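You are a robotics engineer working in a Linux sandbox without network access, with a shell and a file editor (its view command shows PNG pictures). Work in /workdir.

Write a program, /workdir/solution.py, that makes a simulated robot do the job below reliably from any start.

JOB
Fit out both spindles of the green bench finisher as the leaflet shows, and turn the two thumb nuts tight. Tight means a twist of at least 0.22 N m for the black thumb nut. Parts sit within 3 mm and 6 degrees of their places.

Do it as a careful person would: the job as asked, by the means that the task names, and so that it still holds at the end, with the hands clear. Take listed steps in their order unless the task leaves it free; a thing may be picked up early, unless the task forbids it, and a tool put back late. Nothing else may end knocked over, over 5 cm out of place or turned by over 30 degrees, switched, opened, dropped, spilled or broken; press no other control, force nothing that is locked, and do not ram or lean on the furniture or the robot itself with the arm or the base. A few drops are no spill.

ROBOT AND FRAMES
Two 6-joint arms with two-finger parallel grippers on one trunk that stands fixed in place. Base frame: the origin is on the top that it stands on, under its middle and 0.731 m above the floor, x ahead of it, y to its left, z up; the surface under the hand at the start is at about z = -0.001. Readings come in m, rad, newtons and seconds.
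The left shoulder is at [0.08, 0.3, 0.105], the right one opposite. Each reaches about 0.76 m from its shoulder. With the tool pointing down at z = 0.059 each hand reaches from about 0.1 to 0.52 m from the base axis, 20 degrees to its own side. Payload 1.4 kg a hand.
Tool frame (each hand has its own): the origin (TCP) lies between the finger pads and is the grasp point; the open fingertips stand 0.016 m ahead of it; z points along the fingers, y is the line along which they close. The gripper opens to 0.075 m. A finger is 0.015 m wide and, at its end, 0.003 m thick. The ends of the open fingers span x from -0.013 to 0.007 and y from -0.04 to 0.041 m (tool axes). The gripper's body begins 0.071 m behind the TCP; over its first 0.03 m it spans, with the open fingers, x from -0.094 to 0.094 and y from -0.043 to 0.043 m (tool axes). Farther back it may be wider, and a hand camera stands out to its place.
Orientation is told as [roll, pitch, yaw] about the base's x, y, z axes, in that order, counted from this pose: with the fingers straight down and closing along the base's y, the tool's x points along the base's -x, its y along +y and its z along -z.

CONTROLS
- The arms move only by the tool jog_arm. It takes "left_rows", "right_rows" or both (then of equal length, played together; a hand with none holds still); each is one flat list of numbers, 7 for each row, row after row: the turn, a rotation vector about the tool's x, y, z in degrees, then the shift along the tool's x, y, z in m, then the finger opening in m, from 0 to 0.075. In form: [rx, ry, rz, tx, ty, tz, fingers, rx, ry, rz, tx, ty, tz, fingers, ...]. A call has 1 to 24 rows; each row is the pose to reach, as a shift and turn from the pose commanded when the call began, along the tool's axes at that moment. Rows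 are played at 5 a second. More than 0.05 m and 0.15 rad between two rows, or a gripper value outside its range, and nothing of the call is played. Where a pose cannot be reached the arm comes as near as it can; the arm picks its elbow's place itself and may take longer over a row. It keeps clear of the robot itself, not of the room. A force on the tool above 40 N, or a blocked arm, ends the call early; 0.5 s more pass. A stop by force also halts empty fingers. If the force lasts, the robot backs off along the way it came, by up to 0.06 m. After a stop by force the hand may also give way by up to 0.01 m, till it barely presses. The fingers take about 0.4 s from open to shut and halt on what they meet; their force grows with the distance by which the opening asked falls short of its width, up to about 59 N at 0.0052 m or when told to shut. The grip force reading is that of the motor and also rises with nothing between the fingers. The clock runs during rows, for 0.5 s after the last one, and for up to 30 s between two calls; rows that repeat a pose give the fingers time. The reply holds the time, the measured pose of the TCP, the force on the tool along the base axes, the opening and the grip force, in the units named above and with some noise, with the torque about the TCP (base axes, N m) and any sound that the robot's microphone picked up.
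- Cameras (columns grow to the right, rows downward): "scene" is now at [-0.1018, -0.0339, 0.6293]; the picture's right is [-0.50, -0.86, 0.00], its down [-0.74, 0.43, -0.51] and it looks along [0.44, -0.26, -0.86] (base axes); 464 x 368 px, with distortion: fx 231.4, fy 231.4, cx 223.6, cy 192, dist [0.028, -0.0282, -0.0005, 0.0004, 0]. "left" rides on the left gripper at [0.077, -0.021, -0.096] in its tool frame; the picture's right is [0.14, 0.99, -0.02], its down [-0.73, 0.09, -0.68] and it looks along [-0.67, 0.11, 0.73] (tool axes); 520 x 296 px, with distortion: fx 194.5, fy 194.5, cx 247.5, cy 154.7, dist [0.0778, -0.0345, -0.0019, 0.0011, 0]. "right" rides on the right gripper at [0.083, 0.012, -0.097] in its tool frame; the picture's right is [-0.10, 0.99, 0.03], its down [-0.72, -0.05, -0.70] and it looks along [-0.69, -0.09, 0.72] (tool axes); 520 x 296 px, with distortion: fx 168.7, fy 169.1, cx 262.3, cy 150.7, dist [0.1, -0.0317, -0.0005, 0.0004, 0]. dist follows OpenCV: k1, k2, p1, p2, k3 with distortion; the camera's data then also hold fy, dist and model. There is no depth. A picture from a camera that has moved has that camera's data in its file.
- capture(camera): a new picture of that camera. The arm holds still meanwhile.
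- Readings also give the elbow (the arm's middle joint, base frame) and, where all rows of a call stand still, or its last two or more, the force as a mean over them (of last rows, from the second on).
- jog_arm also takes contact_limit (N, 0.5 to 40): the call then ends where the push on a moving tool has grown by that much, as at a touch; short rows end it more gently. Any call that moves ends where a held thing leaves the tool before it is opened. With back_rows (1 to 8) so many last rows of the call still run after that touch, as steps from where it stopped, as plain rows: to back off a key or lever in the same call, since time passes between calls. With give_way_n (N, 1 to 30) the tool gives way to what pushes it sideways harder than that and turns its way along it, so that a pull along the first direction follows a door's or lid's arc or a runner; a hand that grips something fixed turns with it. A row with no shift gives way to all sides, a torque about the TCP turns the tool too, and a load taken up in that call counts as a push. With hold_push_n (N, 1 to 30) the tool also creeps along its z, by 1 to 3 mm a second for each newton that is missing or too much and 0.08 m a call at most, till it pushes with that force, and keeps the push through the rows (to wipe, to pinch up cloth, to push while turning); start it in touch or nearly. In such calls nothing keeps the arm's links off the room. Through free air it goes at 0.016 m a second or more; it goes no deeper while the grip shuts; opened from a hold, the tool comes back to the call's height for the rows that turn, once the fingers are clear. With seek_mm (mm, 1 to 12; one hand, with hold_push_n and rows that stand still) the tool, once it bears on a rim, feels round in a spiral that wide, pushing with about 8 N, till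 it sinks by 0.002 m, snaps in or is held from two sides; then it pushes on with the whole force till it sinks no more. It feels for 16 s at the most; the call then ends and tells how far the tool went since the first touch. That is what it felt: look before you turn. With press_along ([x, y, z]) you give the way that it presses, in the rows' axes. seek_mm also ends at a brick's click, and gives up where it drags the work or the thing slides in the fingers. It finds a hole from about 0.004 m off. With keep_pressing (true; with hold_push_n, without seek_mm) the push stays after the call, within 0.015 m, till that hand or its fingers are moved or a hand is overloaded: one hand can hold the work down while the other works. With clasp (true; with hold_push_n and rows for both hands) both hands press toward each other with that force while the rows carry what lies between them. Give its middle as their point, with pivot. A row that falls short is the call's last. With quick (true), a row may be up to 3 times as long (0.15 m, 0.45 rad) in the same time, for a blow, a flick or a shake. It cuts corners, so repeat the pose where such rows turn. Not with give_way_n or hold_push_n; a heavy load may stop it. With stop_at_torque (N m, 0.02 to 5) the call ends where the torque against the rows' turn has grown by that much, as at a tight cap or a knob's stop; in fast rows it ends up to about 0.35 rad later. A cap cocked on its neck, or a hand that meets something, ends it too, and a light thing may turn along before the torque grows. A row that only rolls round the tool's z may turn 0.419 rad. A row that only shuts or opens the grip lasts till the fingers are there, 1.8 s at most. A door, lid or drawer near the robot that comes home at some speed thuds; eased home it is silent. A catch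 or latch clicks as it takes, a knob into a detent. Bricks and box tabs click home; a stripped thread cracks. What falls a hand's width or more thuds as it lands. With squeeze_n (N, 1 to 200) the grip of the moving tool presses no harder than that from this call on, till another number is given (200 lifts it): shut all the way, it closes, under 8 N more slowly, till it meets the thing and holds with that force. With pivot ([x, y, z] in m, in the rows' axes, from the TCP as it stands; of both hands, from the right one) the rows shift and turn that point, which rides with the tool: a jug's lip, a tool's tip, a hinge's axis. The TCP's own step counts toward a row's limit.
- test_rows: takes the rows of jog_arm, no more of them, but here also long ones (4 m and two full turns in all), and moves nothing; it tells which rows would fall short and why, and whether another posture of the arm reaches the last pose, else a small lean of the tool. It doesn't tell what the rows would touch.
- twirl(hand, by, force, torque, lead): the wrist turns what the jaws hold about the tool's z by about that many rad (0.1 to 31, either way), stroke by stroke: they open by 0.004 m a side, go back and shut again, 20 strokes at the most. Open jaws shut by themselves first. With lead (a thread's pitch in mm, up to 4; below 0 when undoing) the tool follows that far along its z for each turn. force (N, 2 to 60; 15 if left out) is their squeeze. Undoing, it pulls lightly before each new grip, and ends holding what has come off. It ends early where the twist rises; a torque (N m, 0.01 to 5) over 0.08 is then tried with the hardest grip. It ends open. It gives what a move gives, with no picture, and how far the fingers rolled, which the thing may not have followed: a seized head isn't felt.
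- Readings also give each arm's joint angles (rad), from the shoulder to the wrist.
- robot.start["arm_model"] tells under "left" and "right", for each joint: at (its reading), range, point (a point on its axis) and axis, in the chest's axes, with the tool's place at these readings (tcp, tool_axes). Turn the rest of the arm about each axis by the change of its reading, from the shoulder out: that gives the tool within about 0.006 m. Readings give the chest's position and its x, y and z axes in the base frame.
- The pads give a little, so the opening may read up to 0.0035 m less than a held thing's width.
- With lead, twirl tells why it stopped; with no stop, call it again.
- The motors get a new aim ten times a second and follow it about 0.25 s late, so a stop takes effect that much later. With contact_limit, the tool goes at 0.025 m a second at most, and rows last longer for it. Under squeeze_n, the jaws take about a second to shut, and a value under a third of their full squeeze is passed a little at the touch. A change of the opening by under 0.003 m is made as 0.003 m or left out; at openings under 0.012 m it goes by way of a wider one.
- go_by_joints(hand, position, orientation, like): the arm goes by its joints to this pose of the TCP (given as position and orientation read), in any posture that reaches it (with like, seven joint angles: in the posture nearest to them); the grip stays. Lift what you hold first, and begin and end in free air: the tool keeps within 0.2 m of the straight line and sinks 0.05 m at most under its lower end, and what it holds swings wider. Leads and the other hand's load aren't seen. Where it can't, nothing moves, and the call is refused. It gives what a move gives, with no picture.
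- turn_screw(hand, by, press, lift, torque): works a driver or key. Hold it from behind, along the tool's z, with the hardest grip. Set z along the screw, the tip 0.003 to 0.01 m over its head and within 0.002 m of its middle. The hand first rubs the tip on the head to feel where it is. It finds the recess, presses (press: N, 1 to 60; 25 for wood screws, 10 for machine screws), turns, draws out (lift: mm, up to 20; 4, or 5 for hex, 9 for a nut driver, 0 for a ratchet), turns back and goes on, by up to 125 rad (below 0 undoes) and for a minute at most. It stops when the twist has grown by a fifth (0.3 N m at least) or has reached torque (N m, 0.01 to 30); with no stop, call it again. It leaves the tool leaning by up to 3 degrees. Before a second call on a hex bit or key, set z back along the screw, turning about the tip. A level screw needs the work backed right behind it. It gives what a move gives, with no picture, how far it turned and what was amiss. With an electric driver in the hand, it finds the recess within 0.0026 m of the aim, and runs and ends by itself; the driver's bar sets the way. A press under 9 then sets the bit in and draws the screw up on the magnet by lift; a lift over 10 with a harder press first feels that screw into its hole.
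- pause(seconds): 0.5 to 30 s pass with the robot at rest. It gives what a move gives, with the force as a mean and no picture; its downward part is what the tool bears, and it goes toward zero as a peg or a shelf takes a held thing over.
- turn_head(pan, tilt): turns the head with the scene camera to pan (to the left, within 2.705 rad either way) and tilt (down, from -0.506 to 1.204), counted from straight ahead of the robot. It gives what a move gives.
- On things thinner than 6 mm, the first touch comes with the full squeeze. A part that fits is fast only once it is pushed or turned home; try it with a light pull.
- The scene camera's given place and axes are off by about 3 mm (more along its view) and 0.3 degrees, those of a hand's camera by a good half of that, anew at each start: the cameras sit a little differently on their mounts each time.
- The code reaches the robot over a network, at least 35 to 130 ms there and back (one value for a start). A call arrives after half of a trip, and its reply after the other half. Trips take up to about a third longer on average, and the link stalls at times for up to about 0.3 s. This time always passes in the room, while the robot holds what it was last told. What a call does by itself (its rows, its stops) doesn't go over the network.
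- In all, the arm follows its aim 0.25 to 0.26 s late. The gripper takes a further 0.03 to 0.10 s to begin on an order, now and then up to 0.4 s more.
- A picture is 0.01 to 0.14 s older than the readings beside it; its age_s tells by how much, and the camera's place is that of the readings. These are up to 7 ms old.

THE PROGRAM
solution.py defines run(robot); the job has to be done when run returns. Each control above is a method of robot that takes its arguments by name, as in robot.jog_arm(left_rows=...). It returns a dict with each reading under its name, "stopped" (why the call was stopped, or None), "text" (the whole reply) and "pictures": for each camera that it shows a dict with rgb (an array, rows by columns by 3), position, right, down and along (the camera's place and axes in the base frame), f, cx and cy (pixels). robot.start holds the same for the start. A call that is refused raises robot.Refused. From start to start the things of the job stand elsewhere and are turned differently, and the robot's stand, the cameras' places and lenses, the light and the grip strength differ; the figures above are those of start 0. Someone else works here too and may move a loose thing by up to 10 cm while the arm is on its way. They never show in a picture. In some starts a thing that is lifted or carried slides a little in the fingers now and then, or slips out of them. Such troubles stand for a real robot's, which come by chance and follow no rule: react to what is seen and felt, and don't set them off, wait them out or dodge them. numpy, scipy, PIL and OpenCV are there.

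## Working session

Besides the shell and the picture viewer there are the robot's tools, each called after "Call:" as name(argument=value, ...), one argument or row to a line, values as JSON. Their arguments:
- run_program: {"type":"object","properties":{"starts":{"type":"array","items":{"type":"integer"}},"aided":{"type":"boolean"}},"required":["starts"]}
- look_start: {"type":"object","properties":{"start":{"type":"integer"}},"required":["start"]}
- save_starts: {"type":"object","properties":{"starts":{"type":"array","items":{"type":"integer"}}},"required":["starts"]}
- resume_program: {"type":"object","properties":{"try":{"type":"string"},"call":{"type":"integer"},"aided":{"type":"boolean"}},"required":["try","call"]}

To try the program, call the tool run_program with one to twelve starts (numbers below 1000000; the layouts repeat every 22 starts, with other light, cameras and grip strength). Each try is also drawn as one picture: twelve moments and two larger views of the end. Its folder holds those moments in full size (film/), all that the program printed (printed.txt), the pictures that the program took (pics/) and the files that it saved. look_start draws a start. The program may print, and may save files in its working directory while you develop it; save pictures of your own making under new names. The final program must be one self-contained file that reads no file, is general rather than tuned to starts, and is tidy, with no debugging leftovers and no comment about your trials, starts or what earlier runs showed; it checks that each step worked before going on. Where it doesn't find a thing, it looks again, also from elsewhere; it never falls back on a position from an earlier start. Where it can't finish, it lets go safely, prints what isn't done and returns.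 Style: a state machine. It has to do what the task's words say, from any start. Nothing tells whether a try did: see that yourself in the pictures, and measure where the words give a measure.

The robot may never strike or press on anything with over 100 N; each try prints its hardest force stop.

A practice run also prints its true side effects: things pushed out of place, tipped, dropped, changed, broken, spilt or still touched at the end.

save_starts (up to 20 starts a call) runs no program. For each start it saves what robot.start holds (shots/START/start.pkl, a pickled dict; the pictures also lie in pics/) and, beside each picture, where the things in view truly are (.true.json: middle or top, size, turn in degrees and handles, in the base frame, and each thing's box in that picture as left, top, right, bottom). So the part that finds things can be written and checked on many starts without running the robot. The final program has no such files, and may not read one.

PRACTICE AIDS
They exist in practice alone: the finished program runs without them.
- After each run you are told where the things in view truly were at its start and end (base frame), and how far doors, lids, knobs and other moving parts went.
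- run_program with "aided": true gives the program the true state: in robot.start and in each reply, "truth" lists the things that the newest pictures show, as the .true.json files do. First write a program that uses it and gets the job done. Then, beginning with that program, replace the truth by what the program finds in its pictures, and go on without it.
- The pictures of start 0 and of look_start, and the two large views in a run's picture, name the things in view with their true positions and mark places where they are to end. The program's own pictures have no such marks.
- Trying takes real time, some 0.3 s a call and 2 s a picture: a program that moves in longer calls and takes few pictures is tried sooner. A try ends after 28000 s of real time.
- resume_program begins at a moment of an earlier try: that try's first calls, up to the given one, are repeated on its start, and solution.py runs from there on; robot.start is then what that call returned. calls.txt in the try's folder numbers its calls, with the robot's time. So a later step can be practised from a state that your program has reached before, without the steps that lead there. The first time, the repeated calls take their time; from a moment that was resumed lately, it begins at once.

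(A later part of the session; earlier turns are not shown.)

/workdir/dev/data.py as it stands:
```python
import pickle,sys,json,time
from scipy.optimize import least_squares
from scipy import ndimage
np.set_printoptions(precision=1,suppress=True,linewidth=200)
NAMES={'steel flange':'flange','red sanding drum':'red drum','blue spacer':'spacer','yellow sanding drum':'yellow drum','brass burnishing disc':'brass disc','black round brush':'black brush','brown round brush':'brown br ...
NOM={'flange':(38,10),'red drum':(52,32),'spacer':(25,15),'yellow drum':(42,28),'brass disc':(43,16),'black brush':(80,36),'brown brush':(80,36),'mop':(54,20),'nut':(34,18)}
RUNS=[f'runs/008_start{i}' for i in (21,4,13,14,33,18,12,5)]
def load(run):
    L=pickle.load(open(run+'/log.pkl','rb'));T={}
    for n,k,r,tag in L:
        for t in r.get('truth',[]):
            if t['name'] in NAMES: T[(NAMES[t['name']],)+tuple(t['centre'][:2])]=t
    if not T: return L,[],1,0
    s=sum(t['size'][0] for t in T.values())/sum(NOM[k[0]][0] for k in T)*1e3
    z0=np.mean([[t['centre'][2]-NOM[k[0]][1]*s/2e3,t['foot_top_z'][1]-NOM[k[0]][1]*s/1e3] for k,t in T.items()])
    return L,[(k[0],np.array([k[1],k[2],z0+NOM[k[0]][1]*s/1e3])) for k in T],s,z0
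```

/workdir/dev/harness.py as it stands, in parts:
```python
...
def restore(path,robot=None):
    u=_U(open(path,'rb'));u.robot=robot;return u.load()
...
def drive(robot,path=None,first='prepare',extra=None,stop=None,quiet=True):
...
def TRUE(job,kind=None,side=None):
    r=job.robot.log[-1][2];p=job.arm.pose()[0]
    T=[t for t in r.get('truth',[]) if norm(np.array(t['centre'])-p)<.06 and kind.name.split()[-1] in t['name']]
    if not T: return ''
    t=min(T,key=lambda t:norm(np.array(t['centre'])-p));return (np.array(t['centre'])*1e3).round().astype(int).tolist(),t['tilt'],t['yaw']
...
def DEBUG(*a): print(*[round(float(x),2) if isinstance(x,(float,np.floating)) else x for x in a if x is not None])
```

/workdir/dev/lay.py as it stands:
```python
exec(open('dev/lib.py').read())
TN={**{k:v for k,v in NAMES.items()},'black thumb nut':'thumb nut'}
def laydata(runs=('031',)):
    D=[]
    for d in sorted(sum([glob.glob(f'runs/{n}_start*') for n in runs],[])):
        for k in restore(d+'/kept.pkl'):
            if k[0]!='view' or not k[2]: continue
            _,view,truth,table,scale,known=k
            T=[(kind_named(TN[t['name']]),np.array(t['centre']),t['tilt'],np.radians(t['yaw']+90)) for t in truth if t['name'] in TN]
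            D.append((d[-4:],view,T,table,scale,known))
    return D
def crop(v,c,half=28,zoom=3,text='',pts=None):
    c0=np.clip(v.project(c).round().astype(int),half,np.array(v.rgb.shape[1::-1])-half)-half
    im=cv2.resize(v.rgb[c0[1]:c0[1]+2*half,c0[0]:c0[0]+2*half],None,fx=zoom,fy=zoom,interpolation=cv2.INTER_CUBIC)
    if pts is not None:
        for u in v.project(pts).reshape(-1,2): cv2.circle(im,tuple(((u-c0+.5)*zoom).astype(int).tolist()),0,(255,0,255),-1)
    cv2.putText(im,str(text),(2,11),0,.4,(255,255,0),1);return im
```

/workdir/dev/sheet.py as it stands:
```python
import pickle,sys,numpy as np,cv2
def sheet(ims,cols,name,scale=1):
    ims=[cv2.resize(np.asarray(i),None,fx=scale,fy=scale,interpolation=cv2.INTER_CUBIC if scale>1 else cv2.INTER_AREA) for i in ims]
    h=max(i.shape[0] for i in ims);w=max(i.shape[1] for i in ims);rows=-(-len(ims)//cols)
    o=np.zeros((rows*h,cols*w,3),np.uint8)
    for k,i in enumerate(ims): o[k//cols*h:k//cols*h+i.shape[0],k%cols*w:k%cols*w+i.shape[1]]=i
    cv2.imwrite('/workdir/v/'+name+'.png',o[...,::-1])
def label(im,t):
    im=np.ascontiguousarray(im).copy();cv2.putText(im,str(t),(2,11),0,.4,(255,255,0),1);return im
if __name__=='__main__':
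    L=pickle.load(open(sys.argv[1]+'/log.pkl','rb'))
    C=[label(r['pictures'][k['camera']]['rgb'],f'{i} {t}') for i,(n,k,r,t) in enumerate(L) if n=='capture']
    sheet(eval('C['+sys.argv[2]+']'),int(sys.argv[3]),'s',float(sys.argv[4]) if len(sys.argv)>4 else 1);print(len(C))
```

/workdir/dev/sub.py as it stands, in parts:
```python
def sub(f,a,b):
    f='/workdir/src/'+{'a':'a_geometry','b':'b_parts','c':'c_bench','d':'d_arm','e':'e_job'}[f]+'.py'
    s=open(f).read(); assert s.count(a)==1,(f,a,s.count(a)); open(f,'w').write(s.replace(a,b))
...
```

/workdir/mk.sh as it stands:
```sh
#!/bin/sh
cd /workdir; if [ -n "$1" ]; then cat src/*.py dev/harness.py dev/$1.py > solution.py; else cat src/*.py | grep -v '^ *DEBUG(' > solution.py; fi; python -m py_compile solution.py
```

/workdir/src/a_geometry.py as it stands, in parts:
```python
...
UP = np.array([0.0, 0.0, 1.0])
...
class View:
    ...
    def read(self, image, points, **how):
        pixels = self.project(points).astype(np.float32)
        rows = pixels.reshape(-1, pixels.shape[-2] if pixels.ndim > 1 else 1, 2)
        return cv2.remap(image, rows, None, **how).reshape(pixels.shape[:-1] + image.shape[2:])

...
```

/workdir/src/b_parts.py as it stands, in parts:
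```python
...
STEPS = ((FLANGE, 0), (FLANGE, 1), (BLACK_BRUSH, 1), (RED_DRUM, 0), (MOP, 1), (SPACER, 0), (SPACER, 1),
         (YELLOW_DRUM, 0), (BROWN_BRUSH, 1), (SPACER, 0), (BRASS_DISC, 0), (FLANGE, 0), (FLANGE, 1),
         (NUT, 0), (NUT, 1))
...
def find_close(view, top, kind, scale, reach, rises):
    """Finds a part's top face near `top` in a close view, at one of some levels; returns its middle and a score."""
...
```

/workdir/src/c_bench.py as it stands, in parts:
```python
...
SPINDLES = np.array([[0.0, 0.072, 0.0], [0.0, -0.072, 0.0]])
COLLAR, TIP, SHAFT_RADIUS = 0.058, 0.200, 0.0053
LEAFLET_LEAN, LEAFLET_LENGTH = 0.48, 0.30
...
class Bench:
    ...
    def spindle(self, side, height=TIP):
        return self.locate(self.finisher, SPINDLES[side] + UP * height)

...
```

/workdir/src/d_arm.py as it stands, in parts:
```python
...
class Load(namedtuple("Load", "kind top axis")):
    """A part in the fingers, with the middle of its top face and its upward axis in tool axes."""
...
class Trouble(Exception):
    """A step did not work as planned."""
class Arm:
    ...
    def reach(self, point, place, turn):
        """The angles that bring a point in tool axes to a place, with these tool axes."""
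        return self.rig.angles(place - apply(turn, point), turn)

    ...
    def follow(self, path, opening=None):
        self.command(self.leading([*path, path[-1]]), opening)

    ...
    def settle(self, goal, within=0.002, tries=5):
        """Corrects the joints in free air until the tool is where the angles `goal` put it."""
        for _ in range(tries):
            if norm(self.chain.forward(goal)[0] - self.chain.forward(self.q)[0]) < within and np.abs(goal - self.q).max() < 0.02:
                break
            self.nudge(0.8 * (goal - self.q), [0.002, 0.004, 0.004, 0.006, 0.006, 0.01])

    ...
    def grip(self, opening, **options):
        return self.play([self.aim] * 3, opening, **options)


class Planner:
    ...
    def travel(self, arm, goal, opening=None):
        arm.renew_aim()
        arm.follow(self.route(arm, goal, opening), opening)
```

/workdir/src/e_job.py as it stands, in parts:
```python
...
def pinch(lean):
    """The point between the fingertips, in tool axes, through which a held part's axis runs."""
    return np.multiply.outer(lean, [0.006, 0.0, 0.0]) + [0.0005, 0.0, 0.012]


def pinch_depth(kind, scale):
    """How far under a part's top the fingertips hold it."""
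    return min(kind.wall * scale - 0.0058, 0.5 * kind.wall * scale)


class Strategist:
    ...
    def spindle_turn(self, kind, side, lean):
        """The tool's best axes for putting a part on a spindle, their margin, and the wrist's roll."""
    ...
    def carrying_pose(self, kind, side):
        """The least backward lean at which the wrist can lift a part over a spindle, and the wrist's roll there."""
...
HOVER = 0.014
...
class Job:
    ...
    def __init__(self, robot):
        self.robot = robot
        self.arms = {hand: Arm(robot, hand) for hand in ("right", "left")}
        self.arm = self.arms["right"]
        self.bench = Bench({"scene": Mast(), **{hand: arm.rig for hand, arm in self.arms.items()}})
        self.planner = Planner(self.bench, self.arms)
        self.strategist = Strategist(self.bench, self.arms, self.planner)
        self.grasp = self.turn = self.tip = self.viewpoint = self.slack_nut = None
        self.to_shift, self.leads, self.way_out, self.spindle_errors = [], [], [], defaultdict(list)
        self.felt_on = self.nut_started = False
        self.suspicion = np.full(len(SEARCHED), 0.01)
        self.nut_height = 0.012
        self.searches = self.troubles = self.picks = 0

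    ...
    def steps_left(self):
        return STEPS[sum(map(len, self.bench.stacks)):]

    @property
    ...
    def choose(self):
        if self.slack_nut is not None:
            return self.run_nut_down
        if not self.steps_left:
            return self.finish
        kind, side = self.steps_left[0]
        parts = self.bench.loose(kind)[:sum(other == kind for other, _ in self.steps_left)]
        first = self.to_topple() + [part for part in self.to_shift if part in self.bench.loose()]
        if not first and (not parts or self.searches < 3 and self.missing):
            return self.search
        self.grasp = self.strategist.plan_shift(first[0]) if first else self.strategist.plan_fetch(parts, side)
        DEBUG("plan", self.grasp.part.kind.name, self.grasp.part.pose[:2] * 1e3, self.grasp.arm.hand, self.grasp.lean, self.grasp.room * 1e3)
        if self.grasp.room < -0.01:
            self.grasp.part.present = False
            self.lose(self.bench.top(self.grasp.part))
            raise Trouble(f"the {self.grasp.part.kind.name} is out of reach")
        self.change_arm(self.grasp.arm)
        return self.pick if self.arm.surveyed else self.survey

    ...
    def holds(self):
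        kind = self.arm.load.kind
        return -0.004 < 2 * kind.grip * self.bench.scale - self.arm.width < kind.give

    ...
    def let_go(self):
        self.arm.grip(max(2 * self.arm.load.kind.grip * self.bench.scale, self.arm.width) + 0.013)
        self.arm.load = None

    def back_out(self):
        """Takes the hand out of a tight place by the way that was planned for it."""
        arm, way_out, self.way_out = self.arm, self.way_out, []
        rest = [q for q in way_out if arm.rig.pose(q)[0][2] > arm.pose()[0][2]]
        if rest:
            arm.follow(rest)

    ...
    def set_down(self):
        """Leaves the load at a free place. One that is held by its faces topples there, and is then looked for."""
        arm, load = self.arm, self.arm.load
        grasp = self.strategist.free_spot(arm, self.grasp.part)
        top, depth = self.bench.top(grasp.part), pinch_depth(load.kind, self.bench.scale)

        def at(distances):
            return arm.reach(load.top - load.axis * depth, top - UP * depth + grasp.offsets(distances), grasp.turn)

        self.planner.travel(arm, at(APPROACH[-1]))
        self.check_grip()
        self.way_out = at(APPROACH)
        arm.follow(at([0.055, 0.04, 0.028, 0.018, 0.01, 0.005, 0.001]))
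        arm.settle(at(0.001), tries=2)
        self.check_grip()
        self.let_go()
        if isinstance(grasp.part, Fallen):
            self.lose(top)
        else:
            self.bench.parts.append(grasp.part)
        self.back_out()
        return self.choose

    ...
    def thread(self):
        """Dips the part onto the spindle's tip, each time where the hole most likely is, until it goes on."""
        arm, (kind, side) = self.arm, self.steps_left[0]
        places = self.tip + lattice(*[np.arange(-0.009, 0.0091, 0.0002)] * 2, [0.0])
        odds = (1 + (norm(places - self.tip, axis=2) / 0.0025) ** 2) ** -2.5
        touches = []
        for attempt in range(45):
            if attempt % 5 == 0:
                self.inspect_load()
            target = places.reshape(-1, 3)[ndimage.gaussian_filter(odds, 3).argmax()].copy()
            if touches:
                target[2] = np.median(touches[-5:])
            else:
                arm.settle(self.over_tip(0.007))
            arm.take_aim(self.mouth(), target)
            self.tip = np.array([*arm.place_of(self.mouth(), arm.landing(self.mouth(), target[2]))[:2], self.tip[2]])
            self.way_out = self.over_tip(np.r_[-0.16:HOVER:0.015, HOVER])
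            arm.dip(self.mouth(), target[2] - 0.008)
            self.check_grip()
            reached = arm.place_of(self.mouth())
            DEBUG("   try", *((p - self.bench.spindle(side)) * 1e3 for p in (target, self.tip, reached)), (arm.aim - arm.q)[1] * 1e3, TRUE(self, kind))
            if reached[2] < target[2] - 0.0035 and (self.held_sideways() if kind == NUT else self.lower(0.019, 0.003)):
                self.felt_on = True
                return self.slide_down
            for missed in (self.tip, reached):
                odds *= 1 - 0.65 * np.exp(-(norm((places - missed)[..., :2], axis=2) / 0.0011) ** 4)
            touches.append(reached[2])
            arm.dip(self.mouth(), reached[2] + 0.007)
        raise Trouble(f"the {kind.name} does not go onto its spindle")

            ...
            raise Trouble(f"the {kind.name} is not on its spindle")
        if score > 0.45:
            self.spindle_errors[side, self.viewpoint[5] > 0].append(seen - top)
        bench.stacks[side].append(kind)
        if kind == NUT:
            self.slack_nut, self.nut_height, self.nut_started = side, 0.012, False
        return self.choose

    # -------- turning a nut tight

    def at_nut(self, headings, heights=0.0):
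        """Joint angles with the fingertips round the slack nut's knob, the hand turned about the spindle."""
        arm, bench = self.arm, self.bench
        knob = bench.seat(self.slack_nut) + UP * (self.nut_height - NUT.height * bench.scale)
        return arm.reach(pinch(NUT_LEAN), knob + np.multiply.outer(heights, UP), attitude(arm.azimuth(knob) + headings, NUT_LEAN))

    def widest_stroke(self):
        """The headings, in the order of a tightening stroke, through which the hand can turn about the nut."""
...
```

```bash
cd /workdir; cat src/a_geometry.py | sed -n 1,310p | cut -c1-170 | grep -v '^$' | head -270
```

```text
"""Fits out both spindles of the bench finisher as its leaflet shows and turns the thumb nuts tight."""
import contextlib
import itertools
import re
from collections import Counter, defaultdict, namedtuple
import cv2
import numpy as np
from scipy import ndimage
from scipy.spatial.transform import Rotation
# ---------------------------------------------------------------- geometry
DOWN = np.diag([-1.0, 1.0, -1.0])
UP = np.array([0.0, 0.0, 1.0])
norm = np.linalg.norm
def rot(axis, angle):
    """Rotation matrices about a base axis (0, 1, 2), for one angle or many."""
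    c, s = np.cos(angle), np.sin(angle)
    i, j = (axis + 1) % 3, (axis + 2) % 3
    m = np.zeros(np.shape(angle) + (3, 3))
    m[..., axis, axis] = 1.0
    m[..., i, i], m[..., j, j], m[..., i, j], m[..., j, i] = c, c, -s, s
    return m
def euler(angles):
    return rot(2, angles[..., 2]) @ rot(1, angles[..., 1]) @ rot(0, angles[..., 0])
def rotvec(m):
    return Rotation.from_matrix(m).as_rotvec()
def apply(m, v):
    return np.einsum("...ij,...j->...i", m, v)
def unit(v):
    return v / np.maximum(norm(v, axis=-1, keepdims=True), 1e-12)
def wrap(angle):
    return (angle + np.pi) % (2 * np.pi) - np.pi
def spokes(count):
    """Level unit vectors, evenly spread round the compass."""
    return rot(2, np.arange(count) * 2 * np.pi / count)[..., 0]
def lattice(*axes):
    return np.stack(np.meshgrid(*axes, indexing="ij"), axis=-1).squeeze()
def resample(rows, known, wanted):
    return np.column_stack([np.interp(wanted, known, column) for column in rows.T])
def attitude(heading, lean, bank=0.0):
    """Tool axes: the fingers lean by `lean` toward `heading`, and the jaws are off level by `bank`."""
    return rot(2, heading) @ rot(0, bank) @ rot(1, -np.asarray(lean)) @ DOWN
def read_pose(reply, hand):
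    return np.array(reply[hand + "_position"], float), euler(np.array(reply[hand + "_orientation"], float)) @ DOWN
class Box(namedtuple("Box", "middle axes half")):
    def distance(self, points):
        beyond = np.abs((points - self.middle) @ self.axes) - self.half
        return norm(np.maximum(beyond, 0), axis=-1) + np.minimum(beyond.max(axis=-1), 0)
    def cloud(self):
        return self.middle + (lattice(*[np.linspace(-1, 1, 12)] * 3).reshape(-1, 3) * self.half) @ self.axes.T
class Post(namedtuple("Post", "top radius")):
    def distance(self, points):
        aside = np.hypot(points[..., 0] - self.top[0], points[..., 1] - self.top[1]) - self.radius
        above = points[..., 2] - self.top[2]
        return np.hypot(np.maximum(aside, 0), np.maximum(above, 0)) + np.minimum(np.maximum(aside, above), 0)
# ---------------------------------------------------------------- the arm's shape and kinematics
def finger_cloud():
    """Points on the skin of one finger, in tool axes, with its pad at y = 0."""
    depth = [-0.065, -0.05, -0.037, -0.02, 0.0, 0.015]
    back = [-0.095, -0.095, -0.06, -0.042, -0.021, -0.005]
    thick = [0.034, 0.034, 0.024, 0.016, 0.007, 0.003]
    points = []
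    for z in np.linspace(-0.065, 0.015, 11):
        far = np.interp(z, depth, back)
        for x in np.linspace(far, 0.008, int((0.008 - far) / 0.012) + 2):
            points += [(x, 0.0, z), (x, np.interp(z, depth, thick), z)]
    return np.array(points)
FINGER = finger_cloud()
PALM = lattice(np.linspace(-0.095, 0.01, 9), np.linspace(-0.045, 0.045, 8), [-0.06, -0.078, -0.095]).reshape(-1, 3)
def gripper_clouds(opening):
    finger = FINGER + [0, opening / 2, 0]
    return [finger, finger * [1, -1, 1], PALM]
class Chain:
    """Kinematics of one arm as its motors read it. Its angles: azimuth, three pitches, wrist yaw and roll."""
    def __init__(self, start, hand):
        moving = [0, 1, 3, 4, 5, 6]
        model = start["arm_model"][hand]
        chest = np.array(start["chest position"])
        point = np.array(model["point"])[moving] + chest
        axis = np.array(model["axis"])[moving]
        tcp = np.array(model["tcp"]) + chest
        tool = Rotation.from_matrix(np.array(model["tool_axes"]).T).as_matrix()
        plane = rot(2, np.arctan2(-axis[1, 0], axis[1, 1]))
        wrist = point[5] + axis[5] * ((point[4] - point[5]) @ axis[5])
        self.base = np.array([point[0, 0], point[0, 1], point[1, 2]])
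        self.offset = (point[1] - self.base) @ plane[:, 0]
        self.links = norm(np.diff([point[1], point[2], point[3], wrist], axis=0), axis=1)
        self.hand = tool.T @ (tcp - wrist)
        q = self.inverse(tcp, tool)
        pitched = plane @ rot(1, q[1] + q[2] + q[3])
        sign = np.sign(np.sum(axis * [UP, plane[:, 1], plane[:, 1], plane[:, 1], pitched[:, 0], tool[:, 2]], axis=1))
        ends = q + sign * (np.array(model["range"])[moving].T - np.array(model["at"])[moving])
        self.low, self.high = ends.min(axis=0), ends.max(axis=0)
    def skeleton(self, q):
        """Shoulder, elbow, wrist pitch, wrist yaw and TCP points, and the tool's axes."""
        turn = rot(2, q[..., 0])
        points = [self.base + turn[..., 0] * self.offset]
        for k in range(3):
            turn = turn @ rot(1, q[..., k + 1])
            points.append(points[-1] + turn[..., 2] * self.links[k])
        turn = turn @ rot(0, q[..., 4]) @ rot(2, q[..., 5])
        points.append(points[-1] + turn @ self.hand)
        return np.stack(points, axis=-2), turn
    def forward(self, q):
        points, turn = self.skeleton(q)
        return points[..., 4, :], turn
    def inverse(self, position, turn):
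        """Elbow-up angles for tool poses; NaN where the arm is too short."""
        wrist = position - turn @ self.hand - self.base
        azimuth = np.arctan2(wrist[..., 1], wrist[..., 0])
        local = rot(2, -azimuth) @ turn
        pitch = np.arctan2(local[..., 0, 2], local[..., 2, 2]) % (2 * np.pi)
        yaw = -np.arcsin(np.clip(local[..., 1, 2], -1, 1))
        roll = np.arctan2(local[..., 1, 0], local[..., 1, 1])
        upper, fore, neck = self.links
        out = np.hypot(wrist[..., 0], wrist[..., 1]) - self.offset - neck * np.sin(pitch)
        high = wrist[..., 2] - neck * np.cos(pitch)
        cosine = (out ** 2 + high ** 2 - upper ** 2 - fore ** 2) / (2 * upper * fore)
        elbow = np.arccos(np.where(np.abs(cosine) <= 1, cosine, np.nan))
        shoulder = np.arctan2(out, high) - np.arctan2(fore * np.sin(elbow), upper + fore * np.cos(elbow))
        return np.stack([azimuth, shoulder, elbow, pitch - shoulder - elbow, yaw, roll], axis=-1)
    def posture(self, polar):
        """Angles for the TCP's azimuth, distance and height from the arm's foot, and its heading, lean and roll."""
        azimuth, distance, height, heading, lean, roll = np.moveaxis(np.asarray(polar, float), -1, 0)
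        position = self.base * [1, 1, 0] + apply(rot(2, azimuth), np.stack([distance, 0 * distance, height], axis=-1))
        return self.inverse(position, euler(np.stack([roll, -lean, azimuth + heading], axis=-1)) @ DOWN)
    def polar(self, q):
        position, turn = self.forward(q)
        x, y = (position - self.base)[:2]
        roll, pitch, heading = Rotation.from_matrix(rot(2, -np.arctan2(y, x)) @ turn @ DOWN).as_euler("xyz")
        return np.array([np.arctan2(y, x), np.hypot(x, y), position[2], heading, -pitch, roll])
    def slack(self, q):
        """The least distance of the joints from their stops; negative where out of reach."""
        return np.nan_to_num(np.minimum(q - self.low, self.high - q).min(axis=-1), nan=-9.0)
class Rig:
    """An arm with the fitted errors of its readings: where its tool and its camera truly are."""
    # Expected sizes of: joint offsets, sag under weight, backlash, gain, and the poses of base, tool and camera.
    SPREAD = np.array([[0.02, 0.02, 0.04, 0.05, 0.04, 0.04], [1e-6, 0.04, 0.06, 0.08, 0.06, 1e-6],
                       [0.003] + [0.001] * 5, [0.006] * 6, [0.01, 0.004, 0.006, 0.006, 0.02, 0.006],
                       [0.002] * 3 + [0.004] * 3, [0.0008] * 3 + [0.003] * 3])
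    def __init__(self, start, hand):
        self.chain = Chain(start, hand)
        view = View(hand, start["pictures"][hand])
        position, turn = read_pose(start, hand)
        self.eye, self.eye_axes = turn.T @ (view.position - position), turn.T @ view.axes
        self.errors = np.zeros_like(self.SPREAD)
    def pose(self, q, sense=0.0, errors=None):
        """The true pose of the TCP for read angles; `sense` is the way each joint last moved."""
        offset, sag, backlash, gain, base, tool, _ = np.moveaxis(self.errors if errors is None else errors, -2, 0)
        points, _ = self.chain.skeleton(q)
        lever = ((2 * points[..., 3:4, :] + points[..., 4:, :]) / 3 - points) @ rot(2, q[..., 0])
        lever = lever[..., [0, 0, 1, 2, 3, 3], [0, 0, 0, 0, 1, 1]]
        middle = (self.chain.low + self.chain.high) / 2
        position, turn = self.chain.forward(q + offset + sag * lever + backlash * sense + gain * (q - middle))
        tilt = euler(base[..., 3:])
        position = apply(tilt, position + apply(turn, tool[..., :3]) - self.chain.base)
        return position + self.chain.base + base[..., :3], tilt @ turn @ euler(tool[..., 3:])
    def angles(self, position, turn):
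        """The read angles at which the TCP truly has this pose."""
        aim, aim_turn = position, turn
        for _ in range(4):
            got, got_turn = self.pose(self.chain.inverse(aim, aim_turn))
            aim, aim_turn = aim + position - got, turn @ np.swapaxes(got_turn, -1, -2) @ aim_turn
        return self.chain.inverse(aim, aim_turn)
    def state(self, view, sense):
        turn = view.axes @ self.eye_axes.T
        return np.array([self.chain.inverse(view.position - turn @ self.eye, turn), sense])
    def camera(self, state, errors):
        position, turn = self.pose(state[..., 0, :], state[..., 1, :], errors)
        mount = errors[..., -1, :]
        return position + apply(turn, self.eye + mount[..., :3]), turn @ euler(mount[..., 3:]) @ self.eye_axes
class Mast:
    """The scene camera with the fitted error of its mount."""
    SPREAD = np.array([0.003, 0.003, 0.006, 0.005, 0.005, 0.005])
    def __init__(self):
        self.errors = np.zeros(6)
    @staticmethod
    def state(view, _):
        return np.vstack([view.axes, view.position])
    @staticmethod
    def camera(state, errors):
        axes = state[..., :3, :]
        return state[..., 3, :] + apply(axes, errors[..., :3]), axes @ euler(errors[..., 3:])
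# ---------------------------------------------------------------- pictures
class View:
    """One picture with its camera's lens and place."""
    def __init__(self, camera, picture):
        self.camera = camera
        self.rgb = np.asarray(picture["rgb"])
        self.focal = np.array([picture["f"], picture.get("fy", picture["f"])])
        self.centre = np.array([picture["cx"], picture["cy"]]) - 0.5
        self.dist = np.array(picture.get("dist", np.zeros(5)), float)
        self.axes = Rotation.from_matrix(np.column_stack([picture[k] for k in ("right", "down", "along")])).as_matrix()
        self.position = np.array(picture["position"], float)
        self.state = self.table_tone = None
        self.free = np.ones(self.rgb.shape[:2], np.uint8)
        corner = norm(np.maximum(self.centre, self.rgb.shape[1::-1] - self.centre) / self.focal)
        radii = np.linspace(0, 4, 400)
        bent = self._bend(np.column_stack([radii, 0 * radii]))[:, 0]
        self.widest = radii[np.argmax((bent > 1.3 * corner) | (np.gradient(bent, radii) < 0.3) | (radii > 3.9))]
    def _bend(self, xy):
        k1, k2, p1, p2, k3 = self.dist
        x, y = xy[..., 0], xy[..., 1]
        r2 = x * x + y * y
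        gain = 1 + r2 * (k1 + r2 * (k2 + r2 * k3))
        return np.stack([x * gain + 2 * p1 * x * y + p2 * (r2 + 2 * x * x),
                         y * gain + p1 * (r2 + 2 * y * y) + 2 * p2 * x * y], axis=-1)
    def project(self, points):
        """Pixels of points in the base frame; far outside the picture for points out of sight."""
        local = (points - self.position) @ self.axes
        xy = local[..., :2] / np.maximum(local[..., 2:], 1e-4)
        hidden = np.sum(xy * xy, axis=-1, keepdims=True) > self.widest ** 2
        return np.where(hidden, -1e4, self._bend(np.where(hidden, 0, xy)) * self.focal + self.centre)
    def slide(self, point, level):
        """The point at another level on the same line of sight."""
        return self.position + (point - self.position) * (level - self.position[2]) / (point[2] - self.position[2])
    def grain(self, point):
        """The length that a pixel spans at a point."""
        return max((point - self.position) @ self.axes[:, 2], 0.02) / self.focal[0]
    def cover(self, cloud):
        """Marks what a convex body hides."""
        pixels = self.project(cloud).reshape(-1, 2)
        pixels = pixels[pixels[:, 0] > -5e3].astype(np.int32)
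        if len(pixels) > 2:
            cv2.fillConvexPoly(self.free, cv2.convexHull(pixels), 0)
    def read(self, image, points, **how):
        pixels = self.project(points).astype(np.float32)
        rows = pixels.reshape(-1, pixels.shape[-2] if pixels.ndim > 1 else 1, 2)
        return cv2.remap(image, rows, None, **how).reshape(pixels.shape[:-1] + image.shape[2:])
    def shows(self, points):
        return self.read(self.free, points, interpolation=cv2.INTER_NEAREST) > 0
    def sample(self, points):
        """The picture's colours at points in the base frame."""
        return self.read(self.rgb, points, interpolation=cv2.INTER_CUBIC,
                         borderMode=cv2.BORDER_REPLICATE).astype(np.float32)
```

```bash
cd /workdir; cat dev/lib.py dev/sub.py; cat dev/t48.py; ls runs | cut -c1-3 | uniq -c | tr '\n' ' '; ls runs/*/kept.pkl | wc -l; du -sh runs; df -h /workdir | tail -1
```

```text
import os;os.environ['OMP_NUM_THREADS']=os.environ['OPENBLAS_NUM_THREADS']='1'
import glob
for _f in sorted(glob.glob('/workdir/src/*.py'))+['/workdir/dev/data.py','/workdir/dev/harness.py']: exec(compile(open(_f).read(),_f,'exec'))
exec(open('/workdir/dev/sheet.py').read().split("if __name__")[0])
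cv2.setNumThreads(1)
def sub(f,a,b):
    f='/workdir/src/'+{'a':'a_geometry','b':'b_parts','c':'c_bench','d':'d_arm','e':'e_job'}[f]+'.py'
    s=open(f).read(); assert s.count(a)==1,(f,a,s.count(a)); open(f,'w').write(s.replace(a,b))
def between(f,a,b,new):
    f='/workdir/src/'+{'a':'a_geometry','b':'b_parts','c':'c_bench','d':'d_arm','e':'e_job'}[f]+'.py'
    s=open(f).read(); i=s.index(a); j=s.index(b,i+1) if b else len(s); open(f,'w').write(s[:i]+new+s[j:])
exec(open('dev/lay.py').read())
ims=[]
for d in sorted(glob.glob(f'runs/{sys.argv[1]}_start*')):
    for k in restore(d+'/kept.pkl'):
        if k[0]=='rimspot':
            _,v,kind,c,y,s,table,scale=k
            ims.append(crop(v,c,26,3,f'{d[-2:]}{k[0][3:4]} {kind.name[:3]} {s:.2f}',tread_outline(v,c,y,kind,scale)))
cols=9;h,w=ims[0].shape[:2];o=np.zeros((-(-len(ims)//cols)*h,cols*w,3),np.uint8)
for k,i in enumerate(ims): o[k//cols*h:k//cols*h+h,k%cols*w:k%cols*w+w]=i
cv2.imwrite('v/t.png',o[...,::-1])
      1 004       1 005       1 006       3 007       9 008       1 009       1 010       1 011       1 012       1 013       1 014       1 015       1 016       1 017       1 018       1 019      10 020       4 021       1 022       8 023       1 024      12 025      10 026       1 027       1 028      11 029       4 030       8 031       4 032       6 033       6 034       6 035       7 036 91
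5.3G	runs
/dev/vda        252G  6.8G   75G   9% /
```

```bash
cd /workdir; cat dev/lay.py | head -30; cat > dev/t61.py <<'E'
exec(open('dev/lay.py').read())
R=defaultdict(list)
for d in sorted(glob.glob('runs/02[3-8]_start*')+glob.glob('runs/036_start*')):
    try: K=restore(d+'/kept.pkl')
    except Exception as e: print(d,e);continue
    for k in K:
        if k[0]=='on' and len(k)==7:
            _,v,side,stack,tip,top,scale=k
            kind=[a for a,s in STEPS if s==side][len(stack)]
            seat=COLLAR+sum(a.height for a in stack)
            if seat>.165: continue
            s0=find_close(v,top,kind,scale,.006,[0.])[1]
            s1=find_close(v,top+UP*(.175-seat)*scale,kind,scale,.006,[0.])[1]
            R[side,len(stack),kind.name].append((s0,s1))
for k,v in sorted(R.items()):
    v=np.array(v);print(k,len(v),np.percentile(v[:,0],[0,10,50]).round(2).tolist(),np.percentile(v[:,1],[50,90,100]).round(2).tolist(),(v[:,1]-v[:,0]).max().round(2))
E
python dev/t61.py
```

```text
exec(open('dev/lib.py').read())
TN={**{k:v for k,v in NAMES.items()},'black thumb nut':'thumb nut'}
def laydata(runs=('031',)):
    D=[]
    for d in sorted(sum([glob.glob(f'runs/{n}_start*') for n in runs],[])):
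        for k in restore(d+'/kept.pkl'):
            if k[0]!='view' or not k[2]: continue
            _,view,truth,table,scale,known=k
            T=[(kind_named(TN[t['name']]),np.array(t['centre']),t['tilt'],np.radians(t['yaw']+90)) for t in truth if t['name'] in TN]
            D.append((d[-4:],view,T,table,scale,known))
    return D
def crop(v,c,half=28,zoom=3,text='',pts=None):
    c0=np.clip(v.project(c).round().astype(int),half,np.array(v.rgb.shape[1::-1])-half)-half
    im=cv2.resize(v.rgb[c0[1]:c0[1]+2*half,c0[0]:c0[0]+2*half],None,fx=zoom,fy=zoom,interpolation=cv2.INTER_CUBIC)
    if pts is not None:
        for u in v.project(pts).reshape(-1,2): cv2.circle(im,tuple(((u-c0+.5)*zoom).astype(int).tolist()),0,(255,0,255),-1)
    cv2.putText(im,str(text),(2,11),0,.4,(255,255,0),1);return im
runs/024_start1 [Errno 2] No such file or directory: 'runs/024_start1/kept.pkl'
runs/027_start1029 [Errno 2] No such file or directory: 'runs/027_start1029/kept.pkl'
runs/028_start1029 [Errno 2] No such file or directory: 'runs/028_start1029/kept.pkl'
(0, 0, 'flange') 37 [0.53, 0.6, 0.67] [0.19, 0.25, 0.29] -0.33
(0, 1, 'red drum') 37 [0.32, 0.4, 0.48] [0.21, 0.32, 0.35] 0.0
(0, 2, 'spacer') 36 [0.35, 0.38, 0.49] [0.18, 0.39, 0.5] 0.09
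(0, 3, 'yellow drum') 36 [0.48, 0.56, 0.63] [0.4, 0.48, 0.54] 0.0
(0, 4, 'spacer') 35 [0.43, 0.47, 0.53] [0.58, 0.68, 0.72] 0.13
(0, 5, 'brass disc') 33 [0.6, 0.62, 0.68] [0.54, 0.61, 0.65] -0.08
(1, 0, 'flange') 37 [0.49, 0.61, 0.68] [0.17, 0.23, 0.29] -0.27
(1, 1, 'black brush') 37 [0.63, 0.64, 0.68] [0.39, 0.5, 0.53] -0.16
(1, 2, 'mop') 36 [0.68, 0.73, 0.79] [0.32, 0.41, 0.45] -0.35
(1, 3, 'spacer') 36 [0.45, 0.57, 0.6] [0.37, 0.45, 0.62] -0.01
(1, 4, 'brown brush') 36 [0.3, 0.75, 0.79] [0.34, 0.42, 0.5] -0.17
```

```bash
cd /workdir; cat > dev/t62.py <<'E'
import glob,re,numpy as np
from collections import Counter
C=Counter();Z=[]
for f in sorted(glob.glob('runs/02[3-8]_start*/out.txt')+glob.glob('runs/036_start301[3-9]/out.txt')):
    n=0;zs=[]
    for l in open(f):
        if l.startswith('   try'):
            n+=1;zs.append(float(re.findall(r'\[([^\]]*)\]',l)[2].split()[2]))
        elif l.startswith('   on') or 'does not go' in l:
            C[n]+=1
            if n>6: print(f,n,np.median(zs[:-1]),l.strip()[:60])
            Z+=zs[:-1];n=0;zs=[]
        elif 'plan ' in l: n=0;zs=[]
print(sorted(C.items()));print(np.percentile(Z,[0,1,5,50,95,100]))
E
python dev/t62.py; grep -c stuck runs/02[3-8]*/out.txt runs/036*/out.txt | grep -v ':0' | tr '\n' ' '; grep -h -A5 stuck runs/025*/out.txt runs/026*/out.txt | grep 'stuck\|  on ' | cut -c1-90 | head -50
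```

```text
runs/025_start28/out.txt 14 -3.1 on 0.79 0.0 [ 0.2 -1.   0. ]
runs/025_start31/out.txt 8 0.9 on 0.65 0.0 [ 1.6 -0.1  0. ]
runs/025_start40/out.txt 7 0.1 on 0.61 0.0 [ 2.3 -0.1  0. ]
[(0, 2), (1, 428), (2, 57), (3, 17), (4, 5), (5, 3), (7, 1), (8, 1), (14, 1)]
[-10.3    -7.213  -5.485  -1.4     1.285   2.7  ]
runs/023_start0/out.txt:5 runs/023_start1/out.txt:4 runs/023_start10/out.txt:8 runs/023_start14/out.txt:5 runs/023_start4/out.txt:1 runs/023_start6/out.txt:3 runs/023_start8/out.txt:4 runs/025_start23/out.txt:4 runs/025_start24/out.txt:3 runs/025_start28/out.txt:4 runs/025_start29/out.txt:7 runs/025_start31/out.txt:2 runs/025_start35/out.txt:4 runs/025_start37/out.txt:4 runs/025_start38/out.txt:5 runs/025_start41/out.txt:2 runs/025_start55/out.txt:4 runs/026_start1013/out.txt:4 runs/026_start1016/out.txt:2 runs/026_start1018/out.txt:4 runs/026_start1022/out.txt:4 runs/026_start1024/out.txt:4 runs/026_start1028/out.txt:3 runs/026_start1032/out.txt:6 runs/026_start1033/out.txt:4 runs/036_start3011/out.txt:5 runs/036_start3015/out.txt:1 runs/036_start3017/out.txt:8 runs/036_start3018/out.txt:3    stuck 52.17 25.99 ([393, -286, 175], 8, -108.0)
   stuck 55.99 36.25 ([393, -287, 167], 6, -110.0)
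   stuck 66.25 38.58 ([393, -287, 166], 5, -111.0)
   stuck 68.58 48.15 ([392, -287, 158], 2, -111.0)
   on 0.78 0.0 [1.9 1.3 0. ]
   stuck 48.77 36.74 ([337, -138, 165], 3, 141.0)
   on 0.67 0.0 [ 3.1 -1.6 -0. ]
   stuck 47.08 18.2 ([336, -138, 184], 5, 59.0)
   stuck 48.2 29.53 ([337, -139, 172], 7, 59.0)
   on 0.65 0.0 [ 1.7 -1.3  0. ]
   stuck 47.48 23.39 ([391, -312, 185], 3, -95.0)
   stuck 53.39 23.93 ([391, -313, 185], 4, -95.0)
   stuck 53.93 31.95 ([391, -313, 176], 6, -94.0)
   stuck 61.95 41.06 ([391, -314, 166], 2, -92.0)
   on 0.8 0.0 [ 1.3  1.3 -0. ]
   stuck 49.96 28.48 ([389, -305, 174], 5, 144.0)
   stuck 58.48 36.08 ([389, -306, 174], 2, 142.0)
   on 0.79 0.0 [1.2 1.3 0. ]
   stuck 48.98 20.77 ([387, -174, 170], 3, 95.0)
   on 0.37 0.0 [-0.8 -0.3 -0. ]
   stuck 49.88 21.84 ([388, -174, 177], 3, -154.0)
   stuck 51.84 22.16 ([388, -174, 177], 3, -154.0)
   stuck 52.16 26.26 ([388, -173, 172], 7, -153.0)
   stuck 56.26 31.0 ([387, -173, 167], 6, -153.0)
   on 0.58 0.03 [-0.1  2.3  0. ]
   stuck 49.47 23.19 ([404, -264, 173], 5, 117.0)
   stuck 53.19 23.28 ([403, -263, 173], 9, 116.0)
   on 0.65 0.0 [ 1.  -0.8 -0. ]
   stuck 50.0 25.49 ([388, -380, 196], 3, -12.0)
   stuck 55.49 26.28 ([387, -381, 195], 4, -11.0)
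   stuck 56.28 27.48 ([388, -381, 195], 5, -12.0)
   stuck 57.48 27.22 ([388, -381, 195], 1, -10.0)
   on 0.76 0.0 [1.5 0.3 0. ]
   stuck 48.74 33.66 ([405, -212, 171], 1, 28.0)
   on 0.68 0.0 [ 2.6 -0.4  0. ]
   stuck 46.4 18.11 ([405, -211, 183], 5, -44.0)
   stuck 48.11 17.03 ([405, -212, 183], 9, -43.0)
   on 0.65 0.0 [ 1.1 -0.1  0. ]
   stuck 50.91 34.92 ([410, -73, 174], 3, 47.0)
   on 0.6 0.0 [ 1.5 -3.3  0. ]
   stuck 49.06 24.81 ([334, -290, 182], 3, -7.0)
   stuck 54.81 26.23 ([335, -290, 182], 5, -2.0)
   stuck 56.23 36.91 ([334, -289, 174], 6, 1.0)
   stuck 66.91 42.76 ([334, -289, 170], 2, 1.0)
   on 0.74 0.0 [ 2.4 -0.6  0. ]
   stuck 48.65 33.22 ([332, -153, 169], 3, -1.0)
   on 0.48 0.0 [ 2.5 -2.3  0. ]
   stuck 49.3 19.68 ([392, -318, 195], 5, -68.0)
   stuck 49.68 31.96 ([392, -321, 182], 8, -68.0)
   on 0.65 0.0 [ 1.2 -0.  -0. ]
```

```bash
cd /workdir; cp -r src src_036; cat > /tmp/e1.py <<'E'
exec(open('/workdir/dev/sub.py').read())
sub('c','COLLAR, TIP, SHAFT_RADIUS = 0.058, 0.200, 0.0053','COLLAR, THREAD, TIP, SHAFT_RADIUS = 0.058, 0.175, 0.200, 0.0053')
sub('e','''        return STEPS[sum(map(len, self.bench.stacks)):]
''','''        return [(kind, side) for k, (kind, side) in enumerate(STEPS)
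                if sum(other == side for _, other in STEPS[:k]) >= len(self.bench.stacks[side])]
''')
sub('e','self.viewpoint = self.slack_nut = None','self.viewpoint = self.slack_nut = self.doubtful_spindle = None')
sub('e','''            return self.run_nut_down
        if not self.steps_left:''','''            return self.run_nut_down
        if self.doubtful_spindle is not None:
            return self.feel_spindle
        if not self.steps_left:''')
sub('e','for attempt in range(45):','for attempt in range(25):')
sub('e','''        raise Trouble(f"the {kind.name} does not go onto its spindle")''','''        self.doubtful_spindle = side
        raise Trouble(f"the {kind.name} does not go onto its spindle")''')
sub('e','''                break
        self.let_go()
        self.back_out()
        return self.verify
''','''                break
        else:
            self.doubtful_spindle = side
        self.let_go()
        self.back_out()
        return self.verify
''')
sub('e','''    # -------- turning a nut tight
''','''    def feel_spindle(self):
        """Feels whether the last part has caught on the step under the spindle's thread; if so, it is taken off again."""
        arm, bench, side = self.arm, self.bench, self.doubtful_spindle
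        self.doubtful_spindle = None
        if not bench.stacks[side] or bench.seat(side)[2] > bench.spindle(side, THREAD + 0.003)[2]:
            return self.choose
        kind = bench.stacks[side][-1]
        lean, depth = self.strategist.carrying_pose(kind, side)[0], pinch_depth(kind, bench.scale)
        turn = self.strategist.spindle_turn(kind, side, lean)[0]
        tops = np.linspace(bench.spindle(side, THREAD + kind.height), bench.spindle(side, TIP + kind.height) + UP * HOVER, 6)
        path = arm.reach(pinch(lean), tops - UP * depth, turn)
        self.planner.travel(arm, path[-1], 2 * kind.grip * bench.scale + 0.016)
        self.way_out = path
        arm.follow(path[::-1])
        arm.settle(path[0])
        arm.grip(0.0, squeeze_n=kind.squeeze)
        arm.load = Load(kind, pinch(lean) + depth * UP @ turn, UP @ turn)
        DEBUG("   feel", kind.name, arm.width * 1e3, TRUE(self, kind))
        if self.holds():
            bench.stacks[side].pop()
            self.doubtful_spindle = side
            raise Trouble(f"the {kind.name} has caught on its spindle")
        self.let_go()
        self.back_out()
        return self.choose

    # -------- turning a nut tight
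''')
E
python /tmp/e1.py; cat > dev/x_res.py <<'E'
def run(robot): drive(robot,path=('036_start3011',672),first='choose')
E
./mk.sh x_res; sed -n 670,674p runs/036_start3011/calls.txt | cut -c1-100
```

```text
670 941.6 s jog_arm
671 941.7 s test_rows
672 943.6 s jog_arm
673 943.9 s capture
674 944.6 s test_rows
```

Call:
resume_program(
  try="036_start3011",
  call=672,
  aided=true,
)

```text
start 3011: the program ran to its end; ended at 2306 s after 830 calls; force stops 1, the hardest at 41 N; side effects: none; picture: runs/037_start3011/film.png
truly, at the start (base frame, m): steel flange middle [0.261, -0.125, -0.002], turned 119.0 degrees; red sanding drum middle [0.295, -0.218, 0.01], turned 117.0 degrees; blue spacer middle [0.525, 0.045, 0.001], turned -128.0 degrees; yellow sanding drum middle [0.252, -0.413, 0.007], turned 170.0 degrees; blue spacer middle [0.38, -0.005, 0.001], turned 13.0 degrees; brass burnishing disc middle [0.342, -0.532, 0.001], turned 22.0 degrees; steel flange middle [0.606, 0.01, -0.002], turned 94.0 degrees; steel flange middle [0.568, -0.487, -0.002], turned 63.0 degrees; black round brush middle [0.363, -0.432, 0.012], turned -18.0 degrees; white felt mop middle [0.182, -0.102, 0.003], turned -71.0 degrees; blue spacer middle [0.143, -0.016, 0.001], turned 1.0 degrees; brown round brush middle [0.275, -0.326, 0.012], turned -74.0 degrees; black thumb nut middle [0.182, -0.297, 0.002], turned -160.0 degrees; black thumb nut middle [0.18, -0.499, 0.002], turned -67.0 degrees; pink buckle strap middle [0.463, 0.267, 0.023], turned 1.0 degrees; pink heel cup middle [0.456, 0.347, 0.018], turned 1.0 degrees
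truly, at the end (base frame, m): steel flange middle [0.389, -0.169, 0.059], turned 163.0 degrees; red sanding drum middle [0.389, -0.168, 0.081], turned 112.0 degrees; blue spacer middle [0.39, -0.169, 0.151], turned -100.0 degrees; yellow sanding drum middle [0.389, -0.169, 0.128], turned -28.0 degrees; blue spacer middle [0.39, -0.169, 0.106], turned -6.0 degrees; brass burnishing disc middle [0.389, -0.169, 0.167], turned -134.0 degrees; steel flange middle [0.39, -0.168, 0.181], turned -136.0 degrees; steel flange middle [0.392, -0.32, 0.182], turned 59.0 degrees; black round brush middle [0.392, -0.32, 0.083], turned -2.0 degrees; white felt mop middle [0.392, -0.32, 0.113], turned -120.0 degrees; blue spacer middle [0.393, -0.321, 0.131], turned -108.0 degrees; brown round brush middle [0.392, -0.321, 0.158], turned -116.0 degrees; steel flange middle [0.393, -0.32, 0.059], turned 143.0 degrees; black thumb nut middle [0.39, -0.169, 0.196], turned -41.0 degrees; black thumb nut middle [0.392, -0.32, 0.197], turned -64.0 degrees; right black outsole middle [0.287, 0.383, 0.011], turned -1.0 degrees
left; 0; None; !907 thread: brown brush does not go onto its spindle
```

```bash
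cd /workdir; grep -n -v '   try\|stroke\|  load' runs/037_start3011/out.txt | cut -c1-200 | sed -n 1,50p; python - <<'E'
import pickle
L=pickle.load(open('/workdir/runs/037_start3011/log.pkl','rb'))
for i,(n,k,r,t) in enumerate(L):
    if r.get('stopped'): print(i,n,t,r['_fn'][-5:-1],r['stopped'][:110])
E
```

```text
1:@ 679 plan brown brush [ 280.5 -401.5] right -0.62 16.83
2:  spot 0.94 [-0.1 -0.2  0. ]
3:  grip 36.7 37.85 [0.3 2.  0.5]
34:TROUBLE 907 Trouble in thread: the brown brush does not go onto its spindle
35:@ 921    feel spacer 30.4 ([390, -318, 187], 29, -129.0)
36:@ 928 plan brown brush [ 240. -200.] right -0.62 28.9
37:  spot 0.93 [-0.1 -0.1  0. ]
38:  grip 36.2 37.85 [ 0.2 -1.   1. ]
41:   on 0.76 0.0 [ 0.3 -0.9  0. ]
42:@ 960 plan spacer [526.1  46.3] right 0.55 23.13
43:  spot 0.87 [-0.3  0.8  0. ]
44:  grip 23.8 26.28 [ 1.  -0.9  0.4]
45:@ 976 plan spacer [360. -35.] right -0.53 15.21
46:  spot 0.83 [ 0.2 -0.3  0. ]
47:  grip 23.8 26.28 [ 0.7  2.5 -0.7]
51:   on 0.65 0.18 [ 1.2 -0.5  0. ]
52:@ 1006 plan brass disc [ 345.  -528.1] right -0.5 18.89
53:  spot 0.94 [-0.2 -0.2 -0. ]
54:  grip 44.5 45.21 [ 0.3  0.8 -1.1]
57:   on 0.83 0.0 [-1.  -0.4 -0. ]
58:@ 1028 plan flange [607.2  12.1] left 0.8 16.79
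59:@ 1039 plan flange [606.4  12.5] left 0.8 15.84
60:  spot 0.43 [ 3.6 -6.  -0. ]
61:@ 1041 plan flange [606.4  12.5] left 0.75 12.0
62:  spot 0.42 [ 5.4 -7.7 -0. ]
63:  grip 38.4 39.96 [ 1.4  3.  -2.8]
64:@ 1061 plan flange [360. -35.] right -0.5 16.28
65:  spot 0.77 [ 0.  0. -0.]
66:  grip 39.1 39.94 [ 0.1 -0.3  0.7]
69:   on 0.7 0.0 [-0.1  0.4  0. ]
70:@ 1083 plan flange [ 568.6 -482.2] right 0.9 3.62
71:  spot 0.78 [-2.3 -0.5  0. ]
72:  grip 38.1 39.94 [-0.7  1.2 -0.6]
73:@ 1106 plan flange [ 375. -455.] right -0.47 12.75
74:  spot 0.66 [-0.6 -0.5  0. ]
75:  grip 38.2 39.94 [0.9 0.3 0.6]
78:   on 0.8 0.0 [1.  0.9 0. ]
79:@ 1147 plan thumb nut [ 185.3 -293.1] right -0.5 19.94
80:  spot 0.81 [-0.3  0.4  0. ]
81:  grip 34.5 35.74 [ 0.5 -0.5 -0.9]
85:   sideways [0.7 0.7 1. ]
86:   on 0.68 0.0 [0.1 0.7 0. ]
111:   tighten 43.0 9.67 ([390, -169, 196], 0, -38.0)
112:   tighten 56.0 9.67 ([390, -169, 196], 0, -39.0)
113:   tighten 58.0 9.67 ([390, -169, 196], 0, -41.0)
114:@ 1321 plan thumb nut [ 183.1 -494.6] right -0.5 19.94
115:  spot 0.89 [-0.2  0.3  0. ]
116:  grip 34.0 35.74 [-0.8 -0.8 -1.7]
120:   sideways [-0.   0.6  0.4]
121:   on 0.55 0.0 [1.9 0.7 0. ]
255 jog_arm feel_spindle ['drive', 'feel_spindle', 'let_go', 'grip'] stopped in row 1 (right hand): the force on the tool passed its limit at 41 N (the readings are from after the
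817 jog_arm run_nut_down ['<module>', 'run', 'drive', 'run_nut_down'] stopped in row 8 (right hand): the torque grew by the amount asked; the commanded pose is now the measured one
```

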